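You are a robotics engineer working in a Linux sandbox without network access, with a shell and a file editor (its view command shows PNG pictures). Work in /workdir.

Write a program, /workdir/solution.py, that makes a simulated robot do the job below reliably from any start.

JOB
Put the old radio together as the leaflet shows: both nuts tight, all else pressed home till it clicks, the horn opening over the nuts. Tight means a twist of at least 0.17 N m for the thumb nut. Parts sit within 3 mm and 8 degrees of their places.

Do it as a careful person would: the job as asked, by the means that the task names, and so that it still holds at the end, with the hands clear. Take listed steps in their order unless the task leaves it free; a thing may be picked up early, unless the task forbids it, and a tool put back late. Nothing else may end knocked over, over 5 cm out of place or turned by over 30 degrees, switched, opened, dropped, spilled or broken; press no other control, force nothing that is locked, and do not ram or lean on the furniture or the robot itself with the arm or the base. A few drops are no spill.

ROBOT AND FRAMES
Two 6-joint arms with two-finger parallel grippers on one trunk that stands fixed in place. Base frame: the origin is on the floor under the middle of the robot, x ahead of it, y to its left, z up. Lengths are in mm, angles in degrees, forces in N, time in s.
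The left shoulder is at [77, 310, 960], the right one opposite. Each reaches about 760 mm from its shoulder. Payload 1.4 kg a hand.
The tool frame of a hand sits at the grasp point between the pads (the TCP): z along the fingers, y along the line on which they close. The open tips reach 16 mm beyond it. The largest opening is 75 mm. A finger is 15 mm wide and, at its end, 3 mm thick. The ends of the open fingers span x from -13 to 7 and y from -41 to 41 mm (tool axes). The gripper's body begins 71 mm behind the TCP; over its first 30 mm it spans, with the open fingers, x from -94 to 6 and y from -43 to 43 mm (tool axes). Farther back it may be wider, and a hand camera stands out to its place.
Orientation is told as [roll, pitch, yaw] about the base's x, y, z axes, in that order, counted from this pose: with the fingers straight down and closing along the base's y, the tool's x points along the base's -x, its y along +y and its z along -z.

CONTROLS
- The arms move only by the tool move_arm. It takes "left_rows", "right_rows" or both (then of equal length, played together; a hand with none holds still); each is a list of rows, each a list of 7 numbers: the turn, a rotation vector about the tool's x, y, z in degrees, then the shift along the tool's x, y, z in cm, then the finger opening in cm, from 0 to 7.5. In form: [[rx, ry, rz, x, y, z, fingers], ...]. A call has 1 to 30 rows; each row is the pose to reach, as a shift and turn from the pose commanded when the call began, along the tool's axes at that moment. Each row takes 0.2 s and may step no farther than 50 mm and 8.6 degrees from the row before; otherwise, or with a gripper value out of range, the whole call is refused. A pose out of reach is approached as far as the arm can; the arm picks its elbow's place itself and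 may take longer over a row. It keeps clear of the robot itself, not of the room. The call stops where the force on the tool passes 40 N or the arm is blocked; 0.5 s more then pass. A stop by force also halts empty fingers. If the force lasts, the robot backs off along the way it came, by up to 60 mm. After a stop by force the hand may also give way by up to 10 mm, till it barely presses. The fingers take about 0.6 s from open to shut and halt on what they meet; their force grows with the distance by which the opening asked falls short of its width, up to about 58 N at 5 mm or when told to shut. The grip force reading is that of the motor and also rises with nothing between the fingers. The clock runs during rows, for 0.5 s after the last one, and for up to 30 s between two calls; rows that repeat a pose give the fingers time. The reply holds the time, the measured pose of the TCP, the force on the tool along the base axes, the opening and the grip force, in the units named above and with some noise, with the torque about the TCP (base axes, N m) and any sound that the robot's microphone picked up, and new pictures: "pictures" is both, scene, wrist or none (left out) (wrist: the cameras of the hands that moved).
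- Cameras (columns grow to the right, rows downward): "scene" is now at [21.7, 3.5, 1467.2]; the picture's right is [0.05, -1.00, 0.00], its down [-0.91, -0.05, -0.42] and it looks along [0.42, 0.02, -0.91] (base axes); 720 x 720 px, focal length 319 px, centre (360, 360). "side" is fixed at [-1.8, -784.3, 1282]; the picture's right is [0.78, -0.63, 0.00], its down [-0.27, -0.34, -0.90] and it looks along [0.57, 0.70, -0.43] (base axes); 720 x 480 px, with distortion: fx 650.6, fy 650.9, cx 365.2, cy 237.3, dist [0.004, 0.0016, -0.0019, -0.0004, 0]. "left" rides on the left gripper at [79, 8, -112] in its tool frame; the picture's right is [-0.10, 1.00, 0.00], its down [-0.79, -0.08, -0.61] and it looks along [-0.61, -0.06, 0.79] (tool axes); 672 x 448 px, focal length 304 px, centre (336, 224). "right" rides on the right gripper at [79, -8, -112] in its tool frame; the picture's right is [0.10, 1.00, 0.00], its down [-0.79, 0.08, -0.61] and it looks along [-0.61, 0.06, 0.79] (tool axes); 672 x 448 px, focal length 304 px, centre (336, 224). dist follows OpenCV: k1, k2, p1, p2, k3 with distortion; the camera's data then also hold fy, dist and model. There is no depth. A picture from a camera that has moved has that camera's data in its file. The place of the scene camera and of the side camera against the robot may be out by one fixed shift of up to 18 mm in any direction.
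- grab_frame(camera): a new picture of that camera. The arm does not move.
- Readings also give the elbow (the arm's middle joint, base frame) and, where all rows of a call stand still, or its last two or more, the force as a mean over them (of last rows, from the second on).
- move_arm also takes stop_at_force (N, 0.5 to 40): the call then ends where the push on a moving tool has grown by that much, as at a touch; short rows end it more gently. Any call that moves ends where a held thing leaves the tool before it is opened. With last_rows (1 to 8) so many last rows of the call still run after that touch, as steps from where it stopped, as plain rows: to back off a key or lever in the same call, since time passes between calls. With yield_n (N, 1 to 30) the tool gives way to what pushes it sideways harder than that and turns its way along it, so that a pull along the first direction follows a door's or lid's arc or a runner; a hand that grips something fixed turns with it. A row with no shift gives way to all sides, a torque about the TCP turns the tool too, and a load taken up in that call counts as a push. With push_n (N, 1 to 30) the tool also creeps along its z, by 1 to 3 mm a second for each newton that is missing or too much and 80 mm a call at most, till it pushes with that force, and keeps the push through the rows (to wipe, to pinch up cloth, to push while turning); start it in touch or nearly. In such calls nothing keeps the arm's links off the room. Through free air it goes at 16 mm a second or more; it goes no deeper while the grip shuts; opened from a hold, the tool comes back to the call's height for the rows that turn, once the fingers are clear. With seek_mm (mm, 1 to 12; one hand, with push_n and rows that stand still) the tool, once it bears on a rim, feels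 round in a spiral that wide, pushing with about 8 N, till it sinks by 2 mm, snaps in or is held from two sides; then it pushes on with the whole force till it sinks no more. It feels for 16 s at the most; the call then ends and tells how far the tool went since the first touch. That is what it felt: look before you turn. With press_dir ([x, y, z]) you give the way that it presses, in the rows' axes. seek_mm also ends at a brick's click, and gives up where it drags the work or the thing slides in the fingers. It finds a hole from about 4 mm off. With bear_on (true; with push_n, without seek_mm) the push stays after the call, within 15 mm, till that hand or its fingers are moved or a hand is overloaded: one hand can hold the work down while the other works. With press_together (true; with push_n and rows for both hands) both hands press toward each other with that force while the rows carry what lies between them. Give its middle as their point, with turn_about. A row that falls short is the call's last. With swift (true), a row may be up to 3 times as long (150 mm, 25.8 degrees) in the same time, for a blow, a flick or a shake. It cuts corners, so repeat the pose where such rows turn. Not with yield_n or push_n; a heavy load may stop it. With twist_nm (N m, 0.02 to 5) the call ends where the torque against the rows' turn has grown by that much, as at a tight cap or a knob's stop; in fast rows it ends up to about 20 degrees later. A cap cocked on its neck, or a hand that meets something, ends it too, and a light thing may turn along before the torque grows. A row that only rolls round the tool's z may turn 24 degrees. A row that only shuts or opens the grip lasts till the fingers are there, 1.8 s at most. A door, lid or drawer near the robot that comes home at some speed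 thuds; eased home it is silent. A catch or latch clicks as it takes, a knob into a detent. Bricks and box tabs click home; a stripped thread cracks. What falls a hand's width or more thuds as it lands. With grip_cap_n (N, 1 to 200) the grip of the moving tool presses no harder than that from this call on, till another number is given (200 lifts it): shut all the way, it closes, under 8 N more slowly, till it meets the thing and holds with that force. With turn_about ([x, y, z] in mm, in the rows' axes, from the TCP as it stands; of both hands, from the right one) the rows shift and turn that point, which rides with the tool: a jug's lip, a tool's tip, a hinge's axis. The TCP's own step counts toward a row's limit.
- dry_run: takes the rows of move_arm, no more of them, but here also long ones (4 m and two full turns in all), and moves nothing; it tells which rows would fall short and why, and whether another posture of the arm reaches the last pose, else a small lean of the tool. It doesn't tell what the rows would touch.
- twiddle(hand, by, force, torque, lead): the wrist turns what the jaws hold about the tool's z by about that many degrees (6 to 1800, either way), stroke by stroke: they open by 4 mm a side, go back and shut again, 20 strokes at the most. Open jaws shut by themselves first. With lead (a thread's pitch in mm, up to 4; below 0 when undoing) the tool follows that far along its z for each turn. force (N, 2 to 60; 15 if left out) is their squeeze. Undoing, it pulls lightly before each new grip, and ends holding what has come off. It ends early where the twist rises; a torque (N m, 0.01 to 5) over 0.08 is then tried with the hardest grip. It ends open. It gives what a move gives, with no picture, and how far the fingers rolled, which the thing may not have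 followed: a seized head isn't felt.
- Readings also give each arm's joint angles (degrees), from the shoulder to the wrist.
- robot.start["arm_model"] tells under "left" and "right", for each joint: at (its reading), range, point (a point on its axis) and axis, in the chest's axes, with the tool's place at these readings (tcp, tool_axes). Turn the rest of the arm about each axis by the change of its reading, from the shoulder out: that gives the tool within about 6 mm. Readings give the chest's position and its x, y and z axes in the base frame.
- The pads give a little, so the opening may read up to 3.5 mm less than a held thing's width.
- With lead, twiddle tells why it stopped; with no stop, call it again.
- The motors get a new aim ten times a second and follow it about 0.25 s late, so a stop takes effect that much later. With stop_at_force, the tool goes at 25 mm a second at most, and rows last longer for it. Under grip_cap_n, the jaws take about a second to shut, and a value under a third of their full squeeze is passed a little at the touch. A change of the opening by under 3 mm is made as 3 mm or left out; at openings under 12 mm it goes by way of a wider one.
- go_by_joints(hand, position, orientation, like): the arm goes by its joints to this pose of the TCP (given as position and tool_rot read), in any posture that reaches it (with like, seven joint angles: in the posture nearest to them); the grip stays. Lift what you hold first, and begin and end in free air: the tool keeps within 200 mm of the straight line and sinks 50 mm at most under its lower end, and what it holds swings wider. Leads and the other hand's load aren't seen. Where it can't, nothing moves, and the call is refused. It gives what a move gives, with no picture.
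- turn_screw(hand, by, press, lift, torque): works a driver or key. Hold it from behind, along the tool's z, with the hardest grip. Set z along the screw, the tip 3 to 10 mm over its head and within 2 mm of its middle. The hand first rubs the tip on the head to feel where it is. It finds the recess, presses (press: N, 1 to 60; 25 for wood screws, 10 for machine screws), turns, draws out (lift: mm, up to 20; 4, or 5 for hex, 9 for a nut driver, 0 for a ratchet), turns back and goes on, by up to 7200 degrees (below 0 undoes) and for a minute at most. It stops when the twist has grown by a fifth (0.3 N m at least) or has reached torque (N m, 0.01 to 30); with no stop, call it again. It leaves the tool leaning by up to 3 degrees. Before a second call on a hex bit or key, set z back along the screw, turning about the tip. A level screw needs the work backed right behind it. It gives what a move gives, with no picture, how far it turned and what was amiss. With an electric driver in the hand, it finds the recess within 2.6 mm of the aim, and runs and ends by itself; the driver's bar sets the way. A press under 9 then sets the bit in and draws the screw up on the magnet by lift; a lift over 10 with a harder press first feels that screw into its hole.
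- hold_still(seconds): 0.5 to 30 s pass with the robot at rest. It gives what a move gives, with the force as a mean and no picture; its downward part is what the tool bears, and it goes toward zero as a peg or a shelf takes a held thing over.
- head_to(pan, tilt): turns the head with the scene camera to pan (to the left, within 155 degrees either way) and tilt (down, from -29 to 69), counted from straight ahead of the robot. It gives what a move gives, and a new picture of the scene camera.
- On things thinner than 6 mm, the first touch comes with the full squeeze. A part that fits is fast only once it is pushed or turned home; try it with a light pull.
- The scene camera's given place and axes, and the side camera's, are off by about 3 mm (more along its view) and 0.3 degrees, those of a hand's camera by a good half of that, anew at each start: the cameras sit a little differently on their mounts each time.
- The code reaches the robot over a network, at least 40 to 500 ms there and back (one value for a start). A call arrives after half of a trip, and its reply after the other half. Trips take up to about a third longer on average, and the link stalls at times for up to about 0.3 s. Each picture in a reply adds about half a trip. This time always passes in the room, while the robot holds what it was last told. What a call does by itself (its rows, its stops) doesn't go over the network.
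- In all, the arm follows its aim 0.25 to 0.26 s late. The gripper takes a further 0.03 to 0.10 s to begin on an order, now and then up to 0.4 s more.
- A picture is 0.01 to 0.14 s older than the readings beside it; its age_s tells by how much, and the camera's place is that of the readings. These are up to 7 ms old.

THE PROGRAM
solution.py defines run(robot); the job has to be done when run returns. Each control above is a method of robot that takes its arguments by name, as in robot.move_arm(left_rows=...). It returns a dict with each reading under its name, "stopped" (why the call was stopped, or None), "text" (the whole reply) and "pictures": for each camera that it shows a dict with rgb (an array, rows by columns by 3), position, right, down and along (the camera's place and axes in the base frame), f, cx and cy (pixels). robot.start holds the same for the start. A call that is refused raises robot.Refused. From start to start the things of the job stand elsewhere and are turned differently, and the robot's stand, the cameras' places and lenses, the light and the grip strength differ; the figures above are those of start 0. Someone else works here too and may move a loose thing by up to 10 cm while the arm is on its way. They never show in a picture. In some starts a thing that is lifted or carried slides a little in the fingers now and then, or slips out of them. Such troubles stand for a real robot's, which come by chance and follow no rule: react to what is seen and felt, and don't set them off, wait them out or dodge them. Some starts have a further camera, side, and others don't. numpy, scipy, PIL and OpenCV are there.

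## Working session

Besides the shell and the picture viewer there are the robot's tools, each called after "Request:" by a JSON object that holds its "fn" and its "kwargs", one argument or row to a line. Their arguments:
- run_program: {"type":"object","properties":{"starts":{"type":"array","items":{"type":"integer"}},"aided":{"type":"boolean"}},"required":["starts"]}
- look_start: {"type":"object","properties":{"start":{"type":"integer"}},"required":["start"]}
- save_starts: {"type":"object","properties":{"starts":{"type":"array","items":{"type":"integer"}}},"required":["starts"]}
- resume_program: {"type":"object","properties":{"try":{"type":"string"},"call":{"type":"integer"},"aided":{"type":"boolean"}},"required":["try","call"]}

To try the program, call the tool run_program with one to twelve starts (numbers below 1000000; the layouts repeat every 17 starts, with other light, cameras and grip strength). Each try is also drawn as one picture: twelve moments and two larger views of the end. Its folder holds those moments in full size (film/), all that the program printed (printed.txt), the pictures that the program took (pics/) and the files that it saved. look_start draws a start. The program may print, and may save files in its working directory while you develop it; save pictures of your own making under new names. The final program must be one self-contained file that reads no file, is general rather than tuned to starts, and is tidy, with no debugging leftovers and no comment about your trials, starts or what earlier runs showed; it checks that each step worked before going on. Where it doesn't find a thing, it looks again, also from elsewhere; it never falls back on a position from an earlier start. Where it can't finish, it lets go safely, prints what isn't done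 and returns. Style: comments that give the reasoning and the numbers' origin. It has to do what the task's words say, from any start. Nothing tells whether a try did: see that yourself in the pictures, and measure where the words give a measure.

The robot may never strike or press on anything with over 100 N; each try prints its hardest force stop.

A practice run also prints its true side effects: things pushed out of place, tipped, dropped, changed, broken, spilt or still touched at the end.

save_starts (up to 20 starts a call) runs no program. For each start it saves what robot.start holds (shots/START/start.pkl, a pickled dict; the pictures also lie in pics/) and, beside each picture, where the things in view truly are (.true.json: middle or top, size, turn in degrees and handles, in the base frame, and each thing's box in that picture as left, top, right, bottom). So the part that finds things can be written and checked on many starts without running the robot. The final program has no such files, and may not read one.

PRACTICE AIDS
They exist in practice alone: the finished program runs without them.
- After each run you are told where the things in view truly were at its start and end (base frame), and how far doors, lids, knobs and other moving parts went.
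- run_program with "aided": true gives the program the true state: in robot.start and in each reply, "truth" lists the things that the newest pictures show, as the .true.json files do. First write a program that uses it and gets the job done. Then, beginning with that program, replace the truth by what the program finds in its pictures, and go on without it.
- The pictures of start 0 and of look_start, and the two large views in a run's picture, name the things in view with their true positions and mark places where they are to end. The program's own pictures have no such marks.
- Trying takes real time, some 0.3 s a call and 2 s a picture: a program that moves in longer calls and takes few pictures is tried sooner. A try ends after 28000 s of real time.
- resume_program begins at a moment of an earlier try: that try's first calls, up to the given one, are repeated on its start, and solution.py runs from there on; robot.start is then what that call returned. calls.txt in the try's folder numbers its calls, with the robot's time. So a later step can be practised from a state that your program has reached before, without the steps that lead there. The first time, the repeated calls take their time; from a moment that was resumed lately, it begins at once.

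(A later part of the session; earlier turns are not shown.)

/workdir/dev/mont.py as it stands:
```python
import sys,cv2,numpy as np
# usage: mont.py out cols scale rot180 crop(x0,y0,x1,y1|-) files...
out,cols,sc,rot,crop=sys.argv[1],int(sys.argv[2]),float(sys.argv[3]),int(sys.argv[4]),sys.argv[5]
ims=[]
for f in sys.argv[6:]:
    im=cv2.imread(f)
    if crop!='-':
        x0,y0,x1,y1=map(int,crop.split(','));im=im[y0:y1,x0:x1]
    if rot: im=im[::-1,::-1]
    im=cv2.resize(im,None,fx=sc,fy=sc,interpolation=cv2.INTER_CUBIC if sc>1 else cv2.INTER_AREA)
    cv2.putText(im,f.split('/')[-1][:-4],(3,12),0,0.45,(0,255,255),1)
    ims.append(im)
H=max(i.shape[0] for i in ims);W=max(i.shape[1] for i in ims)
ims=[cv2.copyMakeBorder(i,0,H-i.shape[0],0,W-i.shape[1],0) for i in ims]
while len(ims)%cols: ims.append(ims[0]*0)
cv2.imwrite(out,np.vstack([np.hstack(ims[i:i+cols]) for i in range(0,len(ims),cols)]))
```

View /workdir/runs/016_start8/film.png

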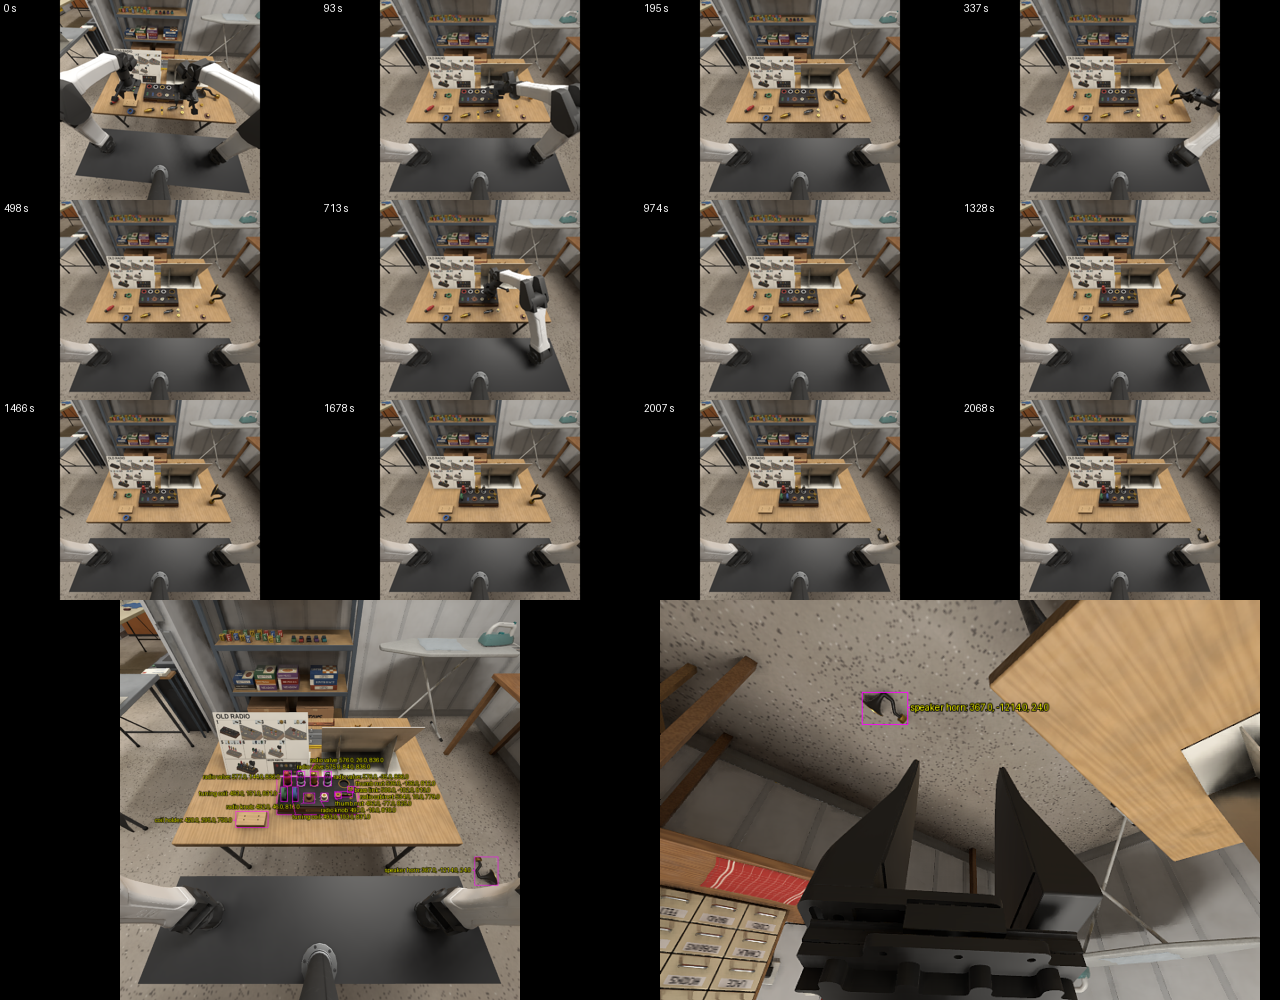

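```bash
cd /workdir && awk '$1>600 && $1<1130' runs/016_start0/log.txt | grep -vE "look|socket" | cut -c1-170 | head -150
```

```text
 624.6   wring 180 right gap 22.9 [ 0.1 -0.1  0. ] [-8.9, -3.4, -7.3] 12.00 
 627.3   nut turned 1756 tight 0 []
 636.8   regrip 9 right gap 22.9 [-1.8  1.7  0.7] [ 0.  -0.   0.3] [7.4, 2.4, 0.1]
 662.8   wring 180 right gap 22.9 [-0.  -0.   0.1] [7.9, 2.5, 0.0] 10.10 
 668.5   nut turned 1936 tight 0 [([543.0, -128.0, 820.0], 114.0, 0)]
 675.8   regrip 10 right gap 22.9 [-1.8  1.7  0.7] [ 0.  -0.   0.3] [6.5, 3.0, 2.9]
 697.5   wring 180 right gap 22.9 [0.  0.  0.1] [9.5, 3.5, -2.3] 10.90 
 703.6   nut turned 2116 tight 0 [([543.0, -128.0, 819.0], -67.0, 0)]
 713.1   regrip 11 right gap 22.9 [-1.8  1.7  0.7] [ 0.  -0.   0.3] [6.5, 2.4, 4.5]
 725.2   call 184 STOPPED stopped in row 13 (right hand): the torque grew by the amount asked; the commanded pose is now the measured one
 725.2   wring 79 right gap 22.9 [-0.  -0.1 -0.1] [-7.7, -2.4, -2.2] 9.40 
 727.2   wring 80 right gap 22.6 [0.1 0.2 0.2] [12.7, 3.7, -0.4] 16.00 
 729.2   wring 81 right gap 22.6 [0.1 0.1 0.2] [3.4, 1.3, 0.7] 15.50 
 731.4   wring 82 right gap 22.6 [0.  0.1 0.2] [10.1, 3.9, -0.4] 16.30 
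 733.6   wring 83 right gap 22.6 [0.1 0.3 0.2] [11.2, 3.1, 2.6] 16.50 
 735.8   wring 84 right gap 22.6 [0.1 0.1 0.2] [-7.3, -4.5, -3.8] 16.20 
 738.0   wring 85 right gap 22.6 [0.1 0.2 0.3] [9.9, 3.4, -0.2] 16.20 
 740.0   wring 86 right gap 22.6 [-0.   0.   0.2] [-7.7, -2.8, -3.6] 16.30 
 741.9   wring 87 right gap 22.6 [0.1 0.  0.3] [0.7, -0.6, -2.7] 16.90 
 743.7   wring 88 right gap 22.6 [ 0.  -0.1  0.3] [-9.8, -2.8, -4.0] 17.30 
 748.1   nut turned 2204 tight 1 [([543.0, -128.0, 819.0], -151.0, 0)]
 760.0   regrip 12 right gap 23.4 [-1.8  0.5 -0.3] [0.  0.1 0.2] [9.6, 3.2, -0.4]
 761.7   wring 1 right gap 23.6 [0.1 0.  0.2] [11.9, 4.6, -6.0] 12.60 
 763.5   wring 2 right gap 23.4 [ 0.1 -0.   0.2] [-8.0, -3.2, -10.2] 11.80 
 765.3   wring 3 right gap 23.6 [ 0.1 -0.   0.1] [-9.8, -3.5, -9.0] 12.70 
 767.2   wring 4 right gap 23.6 [ 0.1 -0.1  0.2] [-8.5, -4.3, -7.1] 13.10 
 769.0   wring 5 right gap 23.7 [0.1 0.1 0.2] [12.3, 3.9, -3.2] 13.70 
 770.7   wring 6 right gap 23.8 [-0.   0.   0.3] [8.8, 2.9, -2.0] 14.10 
 772.2   wring 7 right gap 23.8 [ 0.1 -0.   0.2] [-9.1, -3.8, -7.4] 14.30 
 773.9   wring 8 right gap 23.8 [ 0.1 -0.1  0.2] [-10.3, -3.5, -6.1] 14.80 
 775.6   wring 9 right gap 24.0 [ 0.1 -0.1  0.2] [-10.6, -4.4, -6.4] 15.20 
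 777.5   wring 10 right gap 24.0 [ 0.  -0.   0.2] [8.5, 3.7, -2.2] 15.80 
 779.3   wring 11 right gap 24.1 [ 0.1 -0.   0.2] [-7.6, -3.8, -6.6] 15.20 
 781.0   wring 12 right gap 24.1 [ 0.  -0.   0.2] [9.2, 2.7, -0.8] 15.60 
 793.5   call 213 STOPPED stopped in row 21 (right hand): the held thing left the tool; the commanded pose is now the measured one
 793.5   wring 137 right gap 0.0 [-0.  -0.1 -0. ] [-3.6, -2.9, -1.0] 44.40 
 799.8   nut turned 2341 tight 0 [([543.0, -128.0, 819.0], -152.0, 0)]
 810.2   regrip 13 right gap 22.9 [-1.8  0.5 -0.3] [0.  0.1 0.2] [-9.7, -2.7, 0.4]
 813.2   call 220 STOPPED stopped in row 3 (right hand): the torque grew by the amount asked; the commanded pose is now the measured one
 813.2   wring 5 right gap 23.1 [ 0.1 -0.1 -0.1] [2.8, 1.8, -0.3] 13.40 
 814.8   wring 6 right gap 23.1 [-0.   0.1  0.1] [6.6, 3.6, -1.6] 13.10 
 816.5   wring 7 right gap 23.1 [-0.   0.1  0.2] [8.2, 3.4, -1.3] 12.50 
 818.5   wring 8 right gap 23.1 [-0.   0.1  0.2] [0.9, 1.3, -3.1] 13.40 
 820.3   wring 9 right gap 23.1 [-0.1  0.   0.1] [7.3, 4.4, -1.0] 13.20 
 822.0   wring 10 right gap 23.2 [-0.1  0.1  0.2] [10.5, 5.3, 0.0] 14.20 
 823.7   wring 11 right gap 23.2 [-0.1  0.1  0.2] [7.8, 2.8, -0.7] 13.80 
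 825.3   wring 12 right gap 23.1 [-0.   0.   0.1] [10.0, 4.5, -0.7] 12.70 
 827.0   wring 13 right gap 22.9 [0. 0. 0.] [-10.9, -2.4, -4.2] 12.60 
 828.7   wring 14 right gap 22.6 [-0.1  0.   0. ] [7.2, 5.1, 0.9] 11.70 
 830.5   wring 15 right gap 22.5 [ 0.  -0.1  0. ] [-12.1, -2.1, -3.1] 9.80 
 833.1   wring 16 right gap 21.9 [ 0.  -0.1  0. ] [-8.4, -0.8, -1.2] 14.50 
 834.9   wring 17 right gap 21.8 [-0.  -0.1 -0. ] [-10.6, -1.4, -1.4] 12.60 
 840.5   call 233 STOPPED stopped in row 8 (right hand): the held thing left the tool; the commanded pose is now the measured one
 840.5   wring 65 right gap 0.0 [ 0. -0.  0.] [2.5, 1.1, 0.2] 0.00 
 842.1   wring 66 right gap 0.0 [-0.   0.1  0. ] [8.7, 8.1, 4.3] 0.20 
 843.8   wring 67 right gap 0.0 [ 0.1 -0.   0.1] [-3.5, 3.6, 1.4] 0.30 
 845.4   wring 68 right gap 0.0 [0.1 0.  0. ] [-8.5, 1.1, -1.0] 0.10 
 847.1   wring 69 right gap 0.0 [0.  0.1 0. ] [8.2, 7.0, 3.3] 0.20 
 848.7   wring 70 right gap 0.0 [-0.  0.  0.] [7.0, 7.2, 3.9] 0.30 
 850.5   wring 71 right gap 0.0 [0. 0. 0.] [6.7, 7.7, 3.6] 0.20 
 852.1   wring 72 right gap 0.0 [0.  0.1 0.1] [8.8, 7.2, 3.7] 0.80 
 854.1   wring 73 right gap 0.0 [-0.1  0.1  0.1] [8.7, 7.8, 4.0] 0.70 
 856.5   wring 74 right gap 0.0 [-0.   0.1  0. ] [6.4, 6.1, 2.4] 0.40 
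 858.2   wring 75 right gap 0.0 [ 0.1 -0.   0. ] [-8.9, 1.2, -0.9] 0.80 
 859.9   wring 76 right gap 0.0 [0.  0.  0.1] [6.6, 6.0, 3.6] 0.80 
 861.7   wring 77 right gap 0.0 [-0.   0.   0.1] [7.4, 7.1, 3.3] 0.50 
 869.4   wring 180 right gap 0.0 [-0.  0.  0.] [9.8, 3.9, 1.5] 0.00 
 876.0   nut turned 2521 tight 0 [([543.0, -128.0, 819.0], -154.0, 0)]
 888.9   regrip 14 right gap 23.2 [-1.8  0.5 -0.3] [0.  0.1 0.2] [-7.8, -3.2, 0.3]
 891.2   call 253 STOPPED stopped in row 3 (right hand): the torque grew by the amount asked; the commanded pose is now the measured one
 891.2   wring 1 right gap 23.4 [ 0. -0.  0.] [7.6, 3.3, 2.0] 13.80 
 893.0   wring 2 right gap 23.2 [-0.   0.   0.2] [-6.4, -2.6, -1.2] 14.10 
 894.8   wring 3 right gap 23.4 [-0.1  0.   0.3] [9.1, 3.2, 0.1] 14.30 
 898.9   nut turned 2524 tight 1 [([543.0, -128.0, 819.0], -154.0, 0)]
 907.6   regrip 15 right gap 23.2 [-1.2 -0.3  0. ] [0.  0.1 0. ] [7.6, 3.7, 1.9]
 910.1   wring 1 right gap 23.2 [-0.  -0.   0.1] [-2.0, 2.2, -10.3] 13.70 
 912.8   wring 2 right gap 23.2 [ 0.1 -0.1  0.2] [-13.4, -4.6, -11.9] 13.70 
 915.2   wring 3 right gap 23.2 [ 0.  -0.1  0.2] [-1.5, 0.0, -7.9] 14.10 
 918.1   wring 4 right gap 23.2 [0.  0.  0.2] [10.6, 3.8, -5.7] 15.00 
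 921.0   wring 5 right gap 23.4 [0.1 0.1 0.1] [10.9, 3.6, -5.0] 14.80 
 923.4   wring 6 right gap 23.4 [0.  0.1 0.2] [11.1, 3.6, -3.5] 15.00 
 925.1   wring 7 right gap 23.4 [0.  0.  0.2] [-9.7, -3.2, -9.2] 15.40 
 926.9   wring 8 right gap 23.6 [-0.   0.   0.2] [-11.1, -3.2, -9.3] 15.60 
 928.6   wring 9 right gap 23.6 [-0.   0.1  0.2] [-10.4, -3.1, -8.3] 15.70 
 930.6   wring 10 right gap 23.6 [-0.1  0.1  0.2] [-6.2, -0.8, -5.9] 16.60 
 932.4   wring 11 right gap 23.7 [-0.1  0.1  0.2] [4.5, 1.3, -4.5] 16.80 
 934.3   wring 12 right gap 23.7 [-0.1  0.1  0.3] [10.3, 4.4, -3.3] 17.20 
 939.9   call 275 STOPPED stopped in row 9 (right hand): the held thing left the tool; the commanded pose is now the measured one
 939.9   wring 65 right gap 0.0 [ 0. -0.  0.] [-1.4, 0.8, -0.5] 34.70 
 941.3   wring 66 right gap 0.0 [0.  0.1 0. ] [8.4, 6.7, 4.2] 34.10 
 942.9   wring 67 right gap 0.0 [0.  0.1 0. ] [5.2, 5.7, 4.8] 34.00 
 944.5   wring 68 right gap 0.0 [0.1 0.1 0.1] [7.7, 5.9, 5.8] 34.50 
 946.0   wring 69 right gap 0.0 [0.1 0.  0.1] [-3.5, 2.8, 2.7] 33.70 
 947.4   wring 70 right gap 0.0 [0.  0.  0.1] [7.0, 6.2, 4.3] 33.50 
 948.7   wring 71 right gap 0.0 [0.1 0.  0. ] [1.8, 4.2, 1.6] 34.10 
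 950.1   wring 72 right gap 0.0 [0.1 0.  0. ] [6.2, 5.6, 3.9] 34.10 
 951.4   wring 73 right gap 0.0 [0.1 0.  0. ] [7.0, 6.1, 4.5] 33.90 
 952.7   wring 74 right gap 0.0 [0. 0. 0.] [7.3, 6.5, 2.9] 34.00 
 954.1   wring 75 right gap 0.0 [ 0.1 -0.1  0. ] [-6.7, 0.7, 0.2] 34.00 
 955.5   wring 76 right gap 0.0 [-0.  -0.1 -0. ] [-8.1, 1.1, -0.4] 34.60 
 956.9   wring 77 right gap 0.0 [0. 0. 0.] [-6.9, 0.8, -0.7] 34.10 
 963.5   wring 177 right gap 0.0 [ 0.1 -0.1  0. ] [-5.0, -1.5, -1.9] 33.60 
 970.0   nut turned 2701 tight 0 [([543.0, -128.0, 819.0], -157.0, 0)]
 979.1   regrip 16 right gap 22.9 [-1.2 -0.3  0. ] [0.  0.1 0. ] [4.0, 1.5, 2.7]
 981.2   call 295 STOPPED stopped in row 3 (right hand): the torque grew by the amount asked; the commanded pose is now the measured one
 981.2   wring 1 right gap 22.9 [ 0.1 -0.1  0. ] [3.1, 1.4, 0.6] 10.90 
 983.1   wring 2 right gap 22.9 [-0.1  0.1  0.1] [9.2, 2.3, 1.1] 11.10 
 984.9   wring 3 right gap 22.9 [-0.   0.   0.2] [-7.1, -3.3, -4.7] 11.50 
 986.7   wring 4 right gap 23.2 [-0.1 -0.   0.2] [-8.5, -3.9, -3.9] 12.10 
 988.6   wring 5 right gap 23.2 [0.  0.1 0.3] [4.1, 0.8, -1.7] 13.00 
 990.7   wring 6 right gap 23.2 [-0.1  0.   0.2] [-6.6, -2.6, -3.9] 13.90 
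 992.4   wring 7 right gap 23.2 [-0.1  0.   0.2] [8.0, 2.0, 1.1] 13.00 
 994.4   wring 8 right gap 23.4 [-0.1  0.1  0.3] [9.4, 2.6, -0.5] 13.30 
 996.1   wring 9 right gap 23.6 [-0.1 -0.   0.2] [8.9, 4.0, 1.5] 13.30 
 998.1   wring 10 right gap 23.6 [-0.1 -0.1  0.2] [-8.1, -2.9, -2.9] 14.70 
 999.9   wring 11 right gap 23.6 [-0.1  0.1  0.3] [-4.2, -0.9, -0.7] 14.30 
1001.7   wring 12 right gap 23.7 [-0.1 -0.1  0.2] [-9.2, -2.8, -3.5] 15.60 
1003.7   wring 13 right gap 23.8 [-0.  -0.1  0.2] [-8.4, -3.3, -2.4] 15.50 
1016.7   wring 180 right gap 22.9 [ 0.1 -0.1  0.1] [-7.6, -3.0, -3.8] 10.60 
1022.6   nut turned 2881 tight 0 [([543.0, -128.0, 819.0], -159.0, 0)]
1032.3   regrip 17 right gap 22.9 [-1.2 -0.3  0. ] [0.  0.1 0. ] [5.9, 2.3, 2.8]
1034.9   call 315 STOPPED stopped in row 3 (right hand): the torque grew by the amount asked; the commanded pose is now the measured one
1034.9   wring 3 right gap 23.2 [ 0.1 -0.1  0. ] [1.6, 0.4, -0.6] 11.00 
1036.7   wring 4 right gap 23.1 [ 0.1 -0.   0.1] [-7.6, -2.3, -5.3] 11.80 
1038.5   wring 5 right gap 23.1 [-0.   0.1  0.2] [8.9, 3.0, -0.8] 11.40 
1040.2   wring 6 right gap 23.2 [-0.1 -0.   0.2] [-7.2, -4.1, -4.0] 11.80 
1042.2   wring 7 right gap 23.2 [-0.   0.1  0.2] [-8.2, -3.6, -4.3] 12.60 
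1044.0   wring 8 right gap 23.4 [-0.1 -0.   0.2] [8.7, 3.0, -0.8] 13.20 
1045.8   wring 9 right gap 23.6 [-0.  -0.   0.2] [-7.8, -3.4, -5.8] 13.70 
1047.5   wring 10 right gap 23.6 [-0.1  0.   0.2] [-9.4, -2.5, -5.2] 13.50 
1049.3   wring 11 right gap 23.6 [-0.1  0.2  0.1] [9.3, 2.8, 0.8] 14.50 
1051.1   wring 12 right gap 23.6 [-0.1  0.   0.2] [7.6, 2.4, 0.3] 14.20 
1052.9   wring 13 right gap 23.7 [ 0.  -0.   0.2] [-9.6, -4.5, -3.6] 14.60 
1054.4   wring 14 right gap 23.8 [-0.1  0.2  0.2] [9.5, 2.1, 0.9] 15.20 
1056.0   wring 15 right gap 23.8 [0.  0.  0.2] [-1.8, -1.3, -2.7] 15.30 
1071.0   wring 180 right gap 22.9 [ 0.  -0.   0.1] [-7.3, -2.4, -4.2] 10.50 
1075.2   nut turned 3061 tight 0 [([543.0, -128.0, 819.0], -160.0, 0)]
1086.5   regrip 18 right gap 23.1 [-1.3  0.   0.4] [0.1 0.1 0. ] [1.2, -0.6, 2.2]
1089.0   call 336 STOPPED stopped in row 3 (right hand): the torque grew by the amount asked; the commanded pose is now the measured one
1089.0   wring 5 right gap 23.1 [-0.   0.1 -0. ] [7.4, 3.1, 1.8] 11.20 
1090.9   wring 6 right gap 23.1 [-0.1  0.1  0.2] [9.1, 2.9, 0.2] 11.90 
1092.6   wring 7 right gap 23.1 [-0.1  0.1  0.2] [-1.5, -2.0, -2.5] 11.60 
1095.0   wring 8 right gap 23.2 [-0.  -0.1  0.2] [-9.1, -4.8, -3.3] 12.50 
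1096.7   wring 9 right gap 23.2 [-0.  -0.   0.3] [-8.9, -3.4, -4.4] 13.20 
1098.4   wring 10 right gap 23.2 [-0.  -0.   0.2] [7.2, 1.8, 0.7] 13.30 
1099.9   wring 11 right gap 23.6 [-0.1 -0.   0.2] [1.2, -1.1, -3.9] 13.60 
1101.6   wring 12 right gap 23.6 [-0.   0.   0.2] [3.5, 0.3, -2.4] 14.40 
1103.3   wring 13 right gap 23.6 [-0.   0.1  0.3] [9.1, 2.2, 0.6] 14.60 
1105.1   wring 14 right gap 23.7 [-0.1  0.1  0.2] [10.4, 1.9, 0.1] 15.00 
1106.8   wring 15 right gap 23.8 [-0.1  0.1  0.3] [9.1, 3.1, 1.1] 15.50 
```

```bash
cd /workdir && awk '$1>600 && $1<705' runs/016_start3/log.txt | grep -vE "look|socket" | cut -c1-170; awk '$1>1130 && $1<1290' runs/016_start5/log.txt | grep -vE "look|socket" | cut -c1-170
```

```text
 600.7   nut turned 1981 tight 0 [([493.0, -108.0, 819.0], -106.0, 0)]
 609.2   regrip 10 right gap 23.4 [-1.2  0.  -0.3] [ 0.2 -0.   0.1] [5.0, 2.5, 3.1]
 635.7   wring 180 right gap 22.8 [-0.   0.1  0. ] [-5.6, -5.7, -2.2] 13.40 
 639.1   nut turned 2161 tight 0 [([493.0, -108.0, 819.0], 83.0, 0)]
 646.1   regrip 11 right gap 22.8 [-1.2  0.  -0.3] [ 0.2 -0.   0.1] [-6.2, -1.6, -0.6]
 652.6   call 162 STOPPED stopped in row 6 (right hand): the torque grew by the amount asked; the commanded pose is now the measured one
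 652.6   wring 31 right gap 22.8 [ 0.   0.  -0.1] [-4.0, -0.4, -1.7] 15.50 
 654.2   wring 32 right gap 22.8 [ 0.1  0.1 -0. ] [-5.9, -2.7, -3.1] 15.20 
 655.8   wring 33 right gap 22.8 [0.1 0.1 0.1] [0.9, -0.3, -3.6] 15.10 
 657.4   wring 34 right gap 22.8 [ 0.1 -0.   0.2] [5.7, 2.2, -2.8] 15.70 
 659.2   wring 35 right gap 22.8 [-0.1 -0.   0.2] [5.0, 2.4, -0.6] 15.70 
 660.8   wring 36 right gap 22.8 [0.  0.1 0.2] [6.8, 2.0, -0.8] 15.30 
 662.5   wring 37 right gap 22.8 [0.1 0.1 0.2] [2.6, 1.0, -1.3] 15.00 
 664.2   wring 38 right gap 22.8 [0.  0.1 0.2] [5.1, 1.2, -2.3] 15.30 
 666.0   wring 39 right gap 22.8 [0.  0.  0.2] [6.1, 1.8, -1.0] 15.10 
 667.7   wring 40 right gap 22.8 [-0.   0.1  0.4] [7.8, 2.2, -1.0] 15.50 
 672.4   nut turned 2201 tight 1 [([493.0, -108.0, 819.0], 46.0, 0)]
 681.7   regrip 12 right gap 23.1 [-1.5 -0.2 -0.2] [ 0.1 -0.1  0.2] [-5.8, -2.4, 1.0]
 684.9   wring 1 right gap 23.1 [0.1 0.1 0.1] [4.1, 0.4, -0.6] 15.40 
 686.6   wring 2 right gap 23.1 [0.1 0.1 0.2] [6.2, 1.4, -0.8] 15.40 
 688.4   wring 3 right gap 23.1 [ 0.  -0.   0.2] [-0.8, -1.3, -4.0] 15.30 
 690.4   wring 4 right gap 23.1 [-0.2 -0.1  0.3] [-0.4, -0.5, -0.2] 15.20 
 692.6   wring 5 right gap 23.1 [ 0.1 -0.   0.2] [-8.4, -3.8, -3.4] 15.30 
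 694.3   wring 6 right gap 23.1 [-0.1 -0.1  0.3] [5.2, 1.7, -1.4] 15.70 
 696.1   wring 7 right gap 23.1 [-0.1 -0.1  0.3] [5.0, 1.7, -1.3] 15.90 
 697.8   wring 8 right gap 23.1 [-0.   0.1  0.3] [8.4, 1.7, -0.7] 16.20 
 702.7   nut turned 2209 tight 2 [([493.0, -108.0, 819.0], 41.0, 0)]
 702.7 RESULT 1 True
 702.7 STEP 2 thumb nut
1137.3   wring 180 right gap 22.7 [ 0.1 -0.1  0. ] [-5.6, -1.1, -1.9] 15.00 
1142.6   nut turned 2161 tight 0 [([492.0, -236.0, 819.0], 143.0, 0)]
1150.2   regrip 11 right gap 22.7 [-3.3 -1.6  0.2] [-0.1  0.3 -0.3] [-2.0, -1.8, 1.3]
1160.0   call 285 STOPPED stopped in row 8 (right hand): the torque grew by the amount asked; the commanded pose is now the measured one
1160.0   wring 46 right gap 22.7 [ 0.  -0.  -0.1] [-3.4, -0.1, -1.8] 15.30 
1161.9   wring 47 right gap 22.7 [ 0.2 -0.1  0.1] [-4.2, -1.0, -2.3] 15.20 
1164.5   wring 48 right gap 22.7 [ 0.  -0.1  0.1] [-3.0, -0.8, -2.0] 14.50 
1166.4   wring 49 right gap 22.7 [ 0.1 -0.   0.2] [-4.2, -2.1, -2.5] 14.90 
1168.3   wring 50 right gap 22.7 [ 0.  -0.   0.3] [-5.7, -1.1, -3.5] 14.70 
1170.2   wring 51 right gap 22.7 [-0.1 -0.   0.2] [-3.6, -0.9, -2.6] 15.10 
1172.4   wring 52 right gap 22.7 [-0.  -0.1  0.2] [-3.1, -0.2, -3.2] 14.70 
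1174.5   wring 53 right gap 22.7 [-0.  -0.   0.2] [-3.6, -1.3, -2.5] 15.20 
1176.4   wring 54 right gap 22.7 [-0.   0.1  0.2] [-5.5, -1.7, -1.3] 15.00 
1178.3   wring 55 right gap 22.9 [-0.1  0.   0.2] [4.7, 0.3, -2.1] 15.10 
1179.9   wring 56 right gap 22.9 [0.1 0.  0.3] [-2.9, -1.2, -3.5] 15.50 
1181.5   wring 57 right gap 23.0 [-0.  -0.   0.3] [-4.3, -1.6, -3.8] 15.40 
1183.3   wring 58 right gap 23.0 [ 0.  -0.1  0.3] [-4.8, -0.8, -2.7] 16.10 
1193.1   wring 180 right gap 23.5 [-0.  -0.1  0.1] [-6.6, -1.6, -0.9] 14.60 
1196.8   nut turned 2341 tight 0 [([492.0, -236.0, 819.0], 89.0, 0)]
1205.1   regrip 12 right gap 23.7 [-2.8 -2.2 -0.1] [-0.1  0.2 -0.4] [-3.8, -0.2, -0.5]
1208.0   call 306 STOPPED stopped in row 3 (right hand): the torque grew by the amount asked; the commanded pose is now the measured one
1208.0   wring 10 right gap 23.0 [0.  0.1 0. ] [-5.1, -0.3, -2.4] 12.60 
1209.8   wring 11 right gap 22.9 [-0.1 -0.   0.1] [-3.4, 0.0, -1.6] 14.30 
1211.5   wring 12 right gap 22.9 [-0.  -0.   0.1] [4.7, 0.6, -0.9] 14.50 
1213.3   wring 13 right gap 23.0 [ 0.  -0.   0.2] [3.7, 0.2, 0.1] 15.50 
1215.3   wring 14 right gap 23.0 [-0.  -0.1  0.3] [-3.4, -0.8, -4.0] 15.80 
1217.5   wring 15 right gap 23.2 [ 0.  -0.   0.2] [2.9, 0.4, 0.2] 15.90 
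1219.4   wring 16 right gap 23.4 [-0.  -0.   0.2] [4.0, -0.8, 0.1] 16.80 
1221.2   wring 17 right gap 23.4 [-0.  -0.   0.2] [4.5, -0.4, -0.8] 16.50 
1223.0   wring 18 right gap 23.4 [ 0.  -0.1  0.3] [0.4, -0.2, -1.4] 17.10 
1224.5   wring 19 right gap 23.5 [-0.  -0.1  0.2] [0.7, -0.8, -0.6] 18.20 
1226.3   wring 20 right gap 23.7 [ 0.  -0.   0.3] [6.6, -0.8, -0.7] 17.70 
1230.3   nut turned 2361 tight 1 [([492.0, -236.0, 819.0], 88.0, 0)]
1237.0   regrip 13 right gap 23.8 [-3.2 -2.1  0.2] [-0.1  0.3 -0.4] [-3.3, 1.0, 0.8]
1238.6   wring 1 right gap 23.8 [-0.  -0.1  0.1] [-4.2, -0.9, -1.5] 13.30 
1240.3   wring 2 right gap 23.8 [-0.   0.   0.2] [-0.8, -0.2, -3.0] 14.10 
1241.5   wring 3 right gap 24.0 [0.  0.  0.2] [-0.3, 0.4, -3.2] 14.20 
1243.1   wring 4 right gap 24.2 [ 0.  -0.1  0.2] [-7.0, 0.0, -5.2] 13.80 
1244.5   wring 5 right gap 24.2 [ 0.  -0.   0.2] [-0.6, -0.9, -3.6] 14.10 
1246.0   wring 6 right gap 24.2 [ 0.1 -0.1  0.2] [-6.4, -0.7, -4.5] 14.80 
1247.5   wring 7 right gap 24.2 [ 0.  -0.1  0.2] [-0.3, -0.2, -4.2] 15.30 
1248.7   wring 8 right gap 24.2 [-0.  -0.   0.2] [-1.9, -0.3, -3.4] 14.80 
1249.9   wring 9 right gap 24.2 [0.1 0.  0.2] [-0.1, -0.6, -2.7] 14.40 
1251.1   wring 10 right gap 24.3 [ 0.  -0.1  0.2] [-6.5, 0.4, -4.2] 15.20 
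1252.4   wring 11 right gap 24.3 [0.  0.  0.2] [-1.0, -0.1, -2.7] 14.80 
1253.7   wring 12 right gap 24.3 [0.  0.1 0.2] [7.5, -0.4, -1.9] 15.50 
1265.4   wring 160 right gap 23.8 [-0.1 -0.1  0. ] [-0.9, 0.8, 3.3] 13.70 
1269.3   nut turned 2521 tight 0 [([492.0, -236.0, 819.0], 86.0, 0)]
1275.5   regrip 14 right gap 24.0 [-3.2 -2.1  0.2] [-0.1  0.3 -0.4] [-2.9, -0.2, 0.7]
1278.6   call 343 STOPPED stopped in row 3 (right hand): the torque grew by the amount asked; the commanded pose is now the measured one
1278.6   wring 12 right gap 22.9 [ 0.   0.  -0.1] [-4.6, -0.3, -2.6] 14.10 
1280.5   wring 13 right gap 22.7 [0.1 0.1 0.2] [6.9, -0.4, -4.0] 14.10 
1282.3   wring 14 right gap 22.9 [0.  0.  0.3] [3.1, -0.8, -1.4] 14.00 
1285.5   nut turned 2535 tight 1 [([492.0, -236.0, 819.0], 86.0, 0)]
```

```bash
cd /workdir && awk '$1>2895' runs/016_start5/log.txt | cut -c1-210
```

```text
2896.2    look 1105
2896.2    socket #258 0.77 [533.4 -93.6 810.4] z [-0.0, 0.01, 1.0]
2896.3    seated #259 0.74 [491.4  -3.  798. ] z [-0.0, 0.01, 1.0]
2896.3 FITTED blue coil rel [ 1.6 -0.6 -0.2] [-0.2 -0.3 -0.7] truth [([493.0, 2.0, 831.0], 89.0, 0)]
2896.3 STATE done10 call 1105
2896.3 RESULT 10 True
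2896.3 STEP 11 horn
2903.2 survey #260 cabinet [533.2 -93.  810. ] [ 0.  -0.  -0.6] []
2906.6    look 1109
2906.9    loose #261 0.68 0.75 843.95 [ 564.7 -373.8  744.5] z [0.01, 0.0, 1.0]
2907.0    loose #262 0.20 0.61 114.50 [ 493.4 -302.6  791.7] z [0.88, -0.47, 0.0]
2907.2    loose #263 0.68 0.76 835.76 [ 565.  -373.8  744.5] z [0.01, 0.0, 1.0]
2907.4    loose #264 0.24 0.52 53.52 [ 486.7 -279.7  764.8] z [0.85, -0.51, 0.07]
2907.6    loose #265 0.22 0.45 -9.20 [ 467.6 -320.5  765.1] z [0.97, -0.24, 0.08]
2907.7    loose #266 0.68 0.75 842.79 [ 564.3 -373.7  743.2] z [0.02, 0.0, 1.0]
2907.8 PLAN horn R grip 392 at [-28.2   0.  148.2] z [-0.64, -0.0, -0.77] cost 3.4 take 1.4 put 2.0 final
2910.3    look 1111
2910.5    loose #267 0.58 0.41 462.03 [ 567.  -378.2  745.5] z [-0.01, 0.02, 1.0]
2910.5   SETBACK it is not where it was
2916.6 survey #268 cabinet [533.2 -93.  810. ] [ 0.  -0.  -0.6] []
2919.9    look 1116
2920.1    loose #269 0.67 0.77 821.06 [ 565.6 -373.7  744.2] z [0.01, 0.0, 1.0]
2920.3    loose #270 0.32 0.58 290.75 [ 492.9 -382.4  793.2] z [0.99, 0.14, -0.03]
2920.5    loose #271 0.66 0.76 808.59 [ 566.3 -373.6  744.9] z [-0.0, -0.0, 1.0]
2920.6    loose #272 0.22 0.45 65.90 [ 443.1 -329.2  764.1] z [0.99, -0.08, 0.08]
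2920.8    loose #273 0.26 0.47 42.19 [ 461.2 -343.8  765.2] z [1.0, 0.05, 0.07]
2920.9    loose #274 0.66 0.77 805.61 [ 565.3 -373.7  743.6] z [0.01, 0.0, 1.0]
2921.0 PLAN horn R grip 392 at [-28.2   0.  148.2] z [-0.64, -0.0, -0.77] cost 6.4 take 2.9 put 2.0 final
2923.4    look 1118
2923.6    loose #275 0.71 0.44 471.16 [ 567.5 -374.2  745.7] z [-0.01, -0.0, 1.0]
2923.6   take horn [-1.2 -0.9 -1.4] [-0.1 -0.7  0.4]
2924.9   at grip horn [2.6 0.7 1.7] [-0.1  0.2 -0.2]
2925.6   at grip horn [ 2.2  0.5 -0.4] [ 0.1  0.5 -0. ]
2926.4   gripped right gap 22.1 horn 22.50
2928.6    look 1123
2928.7    held #276 0.46 373.56 [ 561.  -371.8  777.6] z [0.02, 0.0, 1.0]
2928.9    held #277 0.39 416.44 [ 564.9 -368.5  777.7] z [-0.01, -0.02, 1.0]
2931.3   posts 88 7.53 [[-271.5  104.9  172.7]
 [-156.5  264.6  194.5]] [1. 1.]
2936.2    look 1126
2936.2    socket #278 0.98 [532.5 -94.  810.4] z [-0.0, 0.0, 1.0]
2939.8    look 1128
2939.8    socket #279 0.95 [533.6 -92.9 810.3] z [0.0, -0.0, 1.0]
2940.1    horn #280 0.15 [ 592.8 -238.8  810. ] z [-0.14, 0.03, 0.99]
2940.1    horn #281 0.15 [ 592.8 -238.8  810. ] z [-0.14, 0.03, 0.99]
2940.2    horn #282 0.18 [ 592.8 -238.4  811.4] z [-0.14, 0.03, 0.99]
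2940.2    horn #283 0.18 [ 592.8 -238.4  811.4] z [-0.14, 0.03, 0.99]
2940.2   SETBACK its plug is not to be seen
2948.9    look 1132
2949.1    held #284 0.51 350.52 [ 568.1 -372.6  781.9] z [-0.0, -0.01, 1.0]
2949.3    held #285 0.42 368.69 [ 571.6 -371.3  782.1] z [-0.03, -0.02, 1.0]
2951.6   laid right gap 22.1 [ 4.   5.6 -1. ] [ 0.3 -0.3 -0. ] [ 0.1  0.4 -0.1 -0.  -0.5 -0.4]
2959.7 survey #286 cabinet [533.2 -93.  810. ] [ 0.  -0.  -0.6] []
2963.8    look 1139
2964.0    loose #287 0.62 0.79 693.44 [ 568.  -371.6  744.6] z [-0.0, -0.0, 1.0]
2964.2    loose #288 0.32 0.61 284.07 [ 504.  -387.6  793. ] z [0.96, 0.29, -0.02]
2964.3    loose #289 0.64 0.79 693.58 [ 567.6 -371.8  745.2] z [-0.0, -0.0, 1.0]
2964.5    loose #290 0.27 0.34 -69.40 [ 449.6 -372.4  764.6] z [0.97, 0.21, 0.08]
2964.7    loose #291 0.28 0.38 -26.87 [ 466.9 -362.9  765.3] z [0.94, 0.33, 0.07]
2964.8    loose #292 0.65 0.77 701.00 [ 567.5 -372.   742.6] z [0.01, 0.0, 1.0]
2964.9 PLAN horn R grip 347 at [-28.3  -0.1 148.7] z [-0.51, -0.17, -0.85] cost 8.2 take 4.4 put 2.4 final
2967.7    look 1141
2968.0    loose #293 0.56 0.76 638.18 [ 568.  -371.1  745. ] z [-0.0, -0.01, 1.0]
2968.0   take horn [-0.1 -0.6 -0.6] [-0.2 -0.1  0.5]
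2969.2   at grip horn [ 0.6 -0.5 -0.3] [-0.1  0.   0.2]
2970.0   gripped right gap 23.0 horn 22.50
2972.3    look 1145
2972.5    held #294 0.25 418.59 [ 568.  -372.8  778.2] z [0.0, -0.0, 1.0]
2972.6    held #295 0.38 264.10 [ 671.9 -381.8  790.7] z [-0.65, 0.02, 0.76]
2975.1   posts 105 7.75 [[-289.2  108.3  200.6]
 [-138.6  256.4  184.9]] [1. 1.]
2979.9    look 1148
2980.0    socket #296 0.99 [532.3 -94.2 810.1] z [-0.0, 0.0, 1.0]
2983.9    look 1150
2984.0    socket #297 0.99 [535.  -92.9 810.5] z [-0.0, 0.0, 1.0]
2984.2    horn #298 0.62 [ 564.  -214.9  825.9] z [0.04, -0.02, 1.0]
2984.2    horn #299 0.62 [ 564.  -214.9  825.9] z [0.04, -0.02, 1.0]
2984.2    horn #300 0.88 [ 564.1 -214.9  825.5] z [0.04, -0.02, 1.0]
2984.3    horn #301 0.88 [ 564.1 -214.9  825.5] z [0.04, -0.02, 1.0]
2984.3   line up right gap 23.0 [ 7.8 -0.4 12.5] [-1.1 -2.6  3.3] [0. 0. 0.] [0. 0. 0.]
2987.6    look 1152
2987.7    socket #302 0.99 [534.7 -93.1 810.4] z [-0.0, 0.0, 1.0]
2991.9    look 1154
2992.0    socket #303 0.99 [531.9 -94.4 810.1] z [-0.0, 0.0, 1.0]
2992.3    horn #304 0.60 [ 570.3 -214.5  810.4] z [0.01, -0.0, 1.0]
2992.3    horn #305 0.60 [ 570.3 -214.5  810.4] z [0.01, -0.0, 1.0]
2992.3    horn #306 0.77 [ 569.8 -214.1  810.7] z [0.04, 0.0, 0.99]
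2992.3    horn #307 0.77 [ 569.8 -214.1  810.7] z [0.04, 0.0, 0.99]
2992.3   line up right gap 23.0 [ 2.1 -1.3 -2.2] [-0.1 -0.4 -2.2] [0. 0. 0.] [0. 0. 0.]
2996.2    look 1156
2996.3    socket #308 0.99 [532.2 -94.3 810.5] z [-0.0, 0.0, 1.0]
3000.6    look 1158
3000.7    socket #309 0.95 [534.5 -92.7 810.6] z [-0.0, 0.0, 1.0]
3001.0    horn #310 0.00 [ 568.1 -214.7  811.6] z [15.69, 9.28, 23.66]
3001.0    horn #311 0.00 [ 568.1 -214.7  811.6] z [15.69, 9.28, 23.66]
3001.0    horn #312 0.00 [ 568.1 -214.7  811.6] z [15.69, 9.28, 23.66]
3001.0    horn #313 0.00 [ 568.1 -214.7  811.6] z [15.69, 9.28, 23.66]
3001.0   SETBACK its plug is not to be seen
3010.1    look 1162
3010.2    held #314 0.33 311.77 [ 567.4 -369.5  777.6] z [-0.0, -0.01, 1.0]
3010.4    held #315 0.38 209.43 [ 652.6 -389.2  786.4] z [-0.55, 0.13, 0.82]
3012.5   laid right gap 22.6 [10.3 -2.8 -6.3] [-0.1 -0.6  0.1] [ 0.   0.1  0.4  0.2 -0.  -0.1]
3020.3 survey #316 cabinet [533.2 -93.  810. ] [ 0.  -0.  -0.6] []
3023.7    look 1169
3023.9    loose #317 0.68 0.78 789.79 [ 561.8 -362.4  743.8] z [0.0, -0.0, 1.0]
3024.0    loose #318 0.31 0.55 268.20 [ 490.  -373.3  794.5] z [0.98, 0.19, -0.04]
3024.2    loose #319 0.66 0.77 787.38 [ 561.2 -363.   744.5] z [0.0, -0.0, 1.0]
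3024.3    loose #320 0.32 0.63 137.86 [ 478.5 -260.3  766.3] z [0.92, -0.38, 0.06]
3024.5    loose #321 0.33 0.54 66.75 [ 459.  -333.4  766.6] z [1.0, 0.06, 0.06]
3024.6    loose #322 0.69 0.77 812.72 [ 560.6 -362.9  742.4] z [0.02, 0.0, 1.0]
3030.5 PLAN horn R grip 264 at [-16.3   0.6 150.4] z [-0.5, -0.75, -0.43] cost 9.5 take 5.8 put 3.5 final
3034.8    look 1171
3035.1    loose #323 0.61 0.51 632.94 [ 559.7 -364.1  744.6] z [0.01, 0.0, 1.0]
3035.1   take horn [-0.1 -0.1 -1.8] [ 0.5 -0.1  0.2]
3036.5   at grip horn [ 0.8 -0.  -0.9] [0.4 0.1 0. ]
3037.5   gripped right gap 26.6 horn 26.00
3039.8    look 1175
3040.0    held #324 0.23 145.60 [ 560.2 -362.3  783.4] z [0.0, -0.01, 1.0]
3040.1    held #325 0.64 576.41 [ 560.5 -367.3  780.6] z [0.03, 0.04, 1.0]
3040.1   slid [-1.9  4.8 -2.5] [ 3.5 -0.5  5.7]
3042.3   posts 126 7.16 [[-303.9  -12.   182.2]
 [-207.3  189.   202.9]] [1. 1.]
3047.6    look 1178
3047.7    socket #326 0.96 [532.4 -94.2 811.4] z [-0.0, 0.0, 1.0]
3050.9    look 1180
3051.0    socket #327 0.98 [533.2 -93.6 809.7] z [0.0, 0.0, 1.0]
3051.3    horn #328 0.74 [ 572.2 -221.7  818.8] z [0.01, 0.08, 1.0]
3051.3    horn #329 0.74 [ 572.2 -221.7  818.8] z [0.01, 0.08, 1.0]
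3051.3    horn #330 0.89 [ 571.9 -221.5  819.1] z [0.01, 0.08, 1.0]
3051.4    horn #331 0.89 [ 571.9 -221.5  819.1] z [0.01, 0.08, 1.0]
3051.4   line up right gap 26.2 [0.  6.  6.2] [ 4.7 -0.8  5.7] [0. 0. 0.] [0. 0. 0.]
3055.0    look 1182
3055.1    socket #332 0.98 [533.3 -93.7 809.9] z [0.0, 0.0, 1.0]
3058.9    look 1184
3059.0    socket #333 0.98 [532.  -94.3 811.6] z [-0.0, 0.0, 1.0]
3059.2    horn #334 0.76 [ 573.6 -216.1  814.3] z [-0.01, 0.01, 1.0]
3059.3    horn #335 0.76 [ 573.6 -216.1  814.3] z [-0.01, 0.01, 1.0]
3059.3    horn #336 0.63 [ 573.4 -215.8  814.6] z [-0.01, -0.01, 0.88]
3059.3    horn #337 0.63 [ 573.4 -215.8  814.6] z [-0.01, -0.01, 0.88]
3059.3   line up right gap 26.2 [-1.4  0.4  1.7] [0.5 0.6 1.1] [0. 0. 0.] [0. 0. 0.]
3059.3   lined up: tilt 68 eye [-112.9  -49.6  193. ] gap 26.2
3059.3 STATE lined11 call 1184
3064.7     dip [0. 0.] -> [ 8.3 19.8 -0.5] turn [ 5.2 -3.8  1.7] F [-0.5, -1.1, 13.5] T [0.06, 0.36, -0.02] lag [ 0.1  1.3  0.4  3.6 -4.3 -4.2] 
3071.3     dip [1.7 0. ] -> [15.9 20.4  1.3] turn [ 5.2 -5.   1.6] F [0.0, 0.0, 13.9] T [0.16, 0.24, -0.06] lag [ 0.1  1.   0.6  5.2 -4.3 -4.6] 
3071.6   SETBACK a move was refused (row 1 steps farther than a row can; nothing moved)
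3071.6 RESULT 11 False
3080.6    look 1190
3080.7    held #338 0.19 185.61 [ 564.8 -368.2  778.2] z [0.01, 0.05, 1.0]
3080.9    held #339 0.58 569.29 [ 555.6 -380.8  777.8] z [0.06, 0.16, 0.99]
3080.9   slid [ 7.  13.2 -1.3] [ 6.5 -1.9  7.2]
3085.2   laid right gap 22.1 [-2.6  5.7  4.4] [0.4 0.1 0.2] [-0.1  0.3  0.3 -0.4 -0.5 -0.2]
3093.2 survey #340 cabinet [533.2 -93.  810. ] [ 0.  -0.  -0.6] []
```

```bash
cd /workdir && python - <<'E'
import pickle,glob
f=sorted(glob.glob('runs/016_start3/looks/*.pkl'))
for x in f:
    if 165<int(x[-8:-4])<215:
        d=pickle.load(open(x,'rb'))
        print(x,[t for t in d['truth'] if 'nut' in t['name']])
E
grep -A14 "^=== 17[0-3] " runs/016_start3/replies.txt | cut -c1-260 | head -70
```

```text
runs/016_start3/looks/0176.pkl [{'name': 'thumb nut', 'centre': [493.0, -108.0, 819.0], 'size': [25.0, 25.0, 17.0], 'yaw': 46.0, 'tilt': 0, 'foot_top_z': [810.0, 827.0]}, {'name': 'thumb nut', 'centre': [452.0, -355.0, 748.0], 'size': [25.0, 25.0, 17.0], 'yaw': 131.0, 'tilt': 0, 'foot_top_z': [740.0, 757.0]}]
runs/016_start3/looks/0194.pkl [{'name': 'thumb nut', 'centre': [493.0, -108.0, 819.0], 'size': [25.0, 25.0, 17.0], 'yaw': 41.0, 'tilt': 0, 'foot_top_z': [810.0, 827.0]}, {'name': 'thumb nut', 'centre': [452.0, -355.0, 748.0], 'size': [25.0, 25.0, 17.0], 'yaw': 131.0, 'tilt': 0, 'foot_top_z': [740.0, 757.0]}]
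runs/016_start3/looks/0197.pkl [{'name': 'thumb nut', 'centre': [493.0, -108.0, 819.0], 'size': [25.0, 25.0, 17.0], 'yaw': 41.0, 'tilt': 0, 'foot_top_z': [810.0, 827.0]}, {'name': 'thumb nut', 'centre': [452.0, -355.0, 748.0], 'size': [25.0, 25.0, 17.0], 'yaw': 131.0, 'tilt': 0, 'foot_top_z': [740.0, 757.0]}]
runs/016_start3/looks/0204.pkl [{'name': 'thumb nut', 'centre': [493.0, -108.0, 819.0], 'size': [25.0, 25.0, 17.0], 'yaw': 41.0, 'tilt': 0, 'foot_top_z': [810.0, 827.0]}, {'name': 'thumb nut', 'centre': [452.0, -355.0, 748.0], 'size': [25.0, 25.0, 17.0], 'yaw': 131.0, 'tilt': 0, 'foot_top_z': [740.0, 757.0]}]
runs/016_start3/looks/0206.pkl [{'name': 'thumb nut', 'centre': [493.0, -108.0, 819.0], 'size': [25.0, 25.0, 17.0], 'yaw': 41.0, 'tilt': 0, 'foot_top_z': [810.0, 827.0]}, {'name': 'thumb nut', 'centre': [452.0, -355.0, 748.0], 'size': [25.0, 25.0, 17.0], 'yaw': 131.0, 'tilt': 0, 'foot_top_z': [740.0, 757.0]}]
runs/016_start3/looks/0210.pkl [{'name': 'thumb nut', 'centre': [493.0, -108.0, 819.0], 'size': [25.0, 25.0, 17.0], 'yaw': 41.0, 'tilt': 0, 'foot_top_z': [810.0, 827.0]}, {'name': 'thumb nut', 'centre': [455.0, -354.0, 785.0], 'size': [25.0, 25.0, 17.0], 'yaw': 133.0, 'tilt': 1, 'foot_top_z': [776.0, 794.0]}]
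runs/016_start3/looks/0212.pkl [{'name': 'thumb nut', 'centre': [493.0, -108.0, 819.0], 'size': [25.0, 25.0, 17.0], 'yaw': 41.0, 'tilt': 0, 'foot_top_z': [810.0, 827.0]}, {'name': 'thumb nut', 'centre': [494.0, -167.0, 841.0], 'size': [25.0, 25.0, 17.0], 'yaw': -39.0, 'tilt': 0, 'foot_top_z': [832.0, 849.0]}]
runs/016_start3/looks/0214.pkl [{'name': 'thumb nut', 'centre': [493.0, -108.0, 819.0], 'size': [25.0, 25.0, 17.0], 'yaw': 41.0, 'tilt': 0, 'foot_top_z': [810.0, 827.0]}, {'name': 'thumb nut', 'centre': [490.0, -164.0, 828.0], 'size': [25.0, 25.0, 17.0], 'yaw': -38.0, 'tilt': 1, 'foot_top_z': [819.0, 837.0]}]
=== 170 move_arm {'right_rows': 1}
t: 421.2
left_position: [208.4, 514.4, 1039.3]
left_tool_rot: [0.0, -10.0, 55.0]
left_ft_force: [-1.2, -0.8, 0.0]
left_wrist_torque: [-0.02, 0.0, 0.0]
left_finger_gap: 74.9
left_grasp_force: 0.1
left_joint angles: [-55.3, -0.6, 0.0, 90.7, 79.9, 90.0, -0.3]
left_elbow: [70.0, 314.2, 1224.0]
right_position: [496.0, -104.5, 833.7]
right_tool_rot: [-3.0, -20.2, 71.4]
right_ft_force: [6.1, 1.8, -1.0]
right_wrist_torque: [0.0, 0.03, 0.19]
right_finger_gap: 22.8
--
=== 171 move_arm {'right_rows': 1}
t: 422.0
left_position: [208.4, 514.4, 1039.3]
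left_tool_rot: [0.0, -10.0, 55.0]
left_ft_force: [-0.8, -0.6, -0.3]
left_wrist_torque: [0.0, -0.02, -0.02]
left_finger_gap: 74.9
left_grasp_force: 0.1
left_joint angles: [-55.3, -0.6, 0.0, 90.7, 79.9, 90.0, -0.3]
left_elbow: [70.0, 314.2, 1224.0]
right_position: [495.9, -104.4, 833.9]
right_tool_rot: [-3.1, -20.1, 70.4]
right_ft_force: [7.8, 2.2, -1.0]
right_wrist_torque: [-0.03, 0.13, 0.36]
right_finger_gap: 22.8
--
=== 172 move_arm {'right_rows': 2, 'grip_cap_n': 200}
t: 423.7
left_position: [208.4, 514.4, 1039.3]
left_tool_rot: [0.0, -10.0, 55.0]
left_ft_force: [-1.5, -0.4, -0.7]
left_mean force: [-0.28, 0.32, -0.18]
left_wrist_torque: [0.02, 0.01, 0.01]
left_finger_gap: 74.9
left_grasp_force: 0.0
left_joint angles: [-55.3, -0.6, 0.0, 90.7, 79.9, 90.0, -0.3]
left_elbow: [70.0, 314.2, 1224.0]
right_position: [495.8, -104.3, 833.4]
right_tool_rot: [-3.0, -20.2, 70.3]
right_ft_force: [-0.3, 0.0, -1.0]
right_mean force: [-0.73, -0.33, -0.89]
--
=== 173 move_arm {'right_rows': 5}
t: 425.3
left_position: [208.5, 514.4, 1039.3]
left_tool_rot: [0.0, -10.0, 55.0]
left_ft_force: [0.7, 0.7, 0.4]
left_wrist_torque: [-0.02, 0.0, 0.01]
left_finger_gap: 74.9
left_grasp_force: 0.0
left_joint angles: [-55.3, -0.6, 0.0, 90.7, 79.9, 90.0, -0.3]
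left_elbow: [70.0, 314.2, 1224.0]
right_position: [496.5, -103.1, 848.6]
right_tool_rot: [-3.0, -20.1, 70.8]
right_ft_force: [-0.8, -0.5, -1.7]
right_wrist_torque: [-0.02, -0.02, 0.0]
right_finger_gap: 32.9
```

```bash
cd /workdir && O=runs/016_start5/o && python dev/mont.py v/a.png 4 1 0 - $O/0261* $O/0267* $O/0275* $O/0276* $O/0280* $O/0281* $O/0294* $O/0295* $O/0298* $O/0299* $O/0300* $O/0301* $O/0304* $O/0305* $O/0306* $O/0307*
```

```text
(no output)
```

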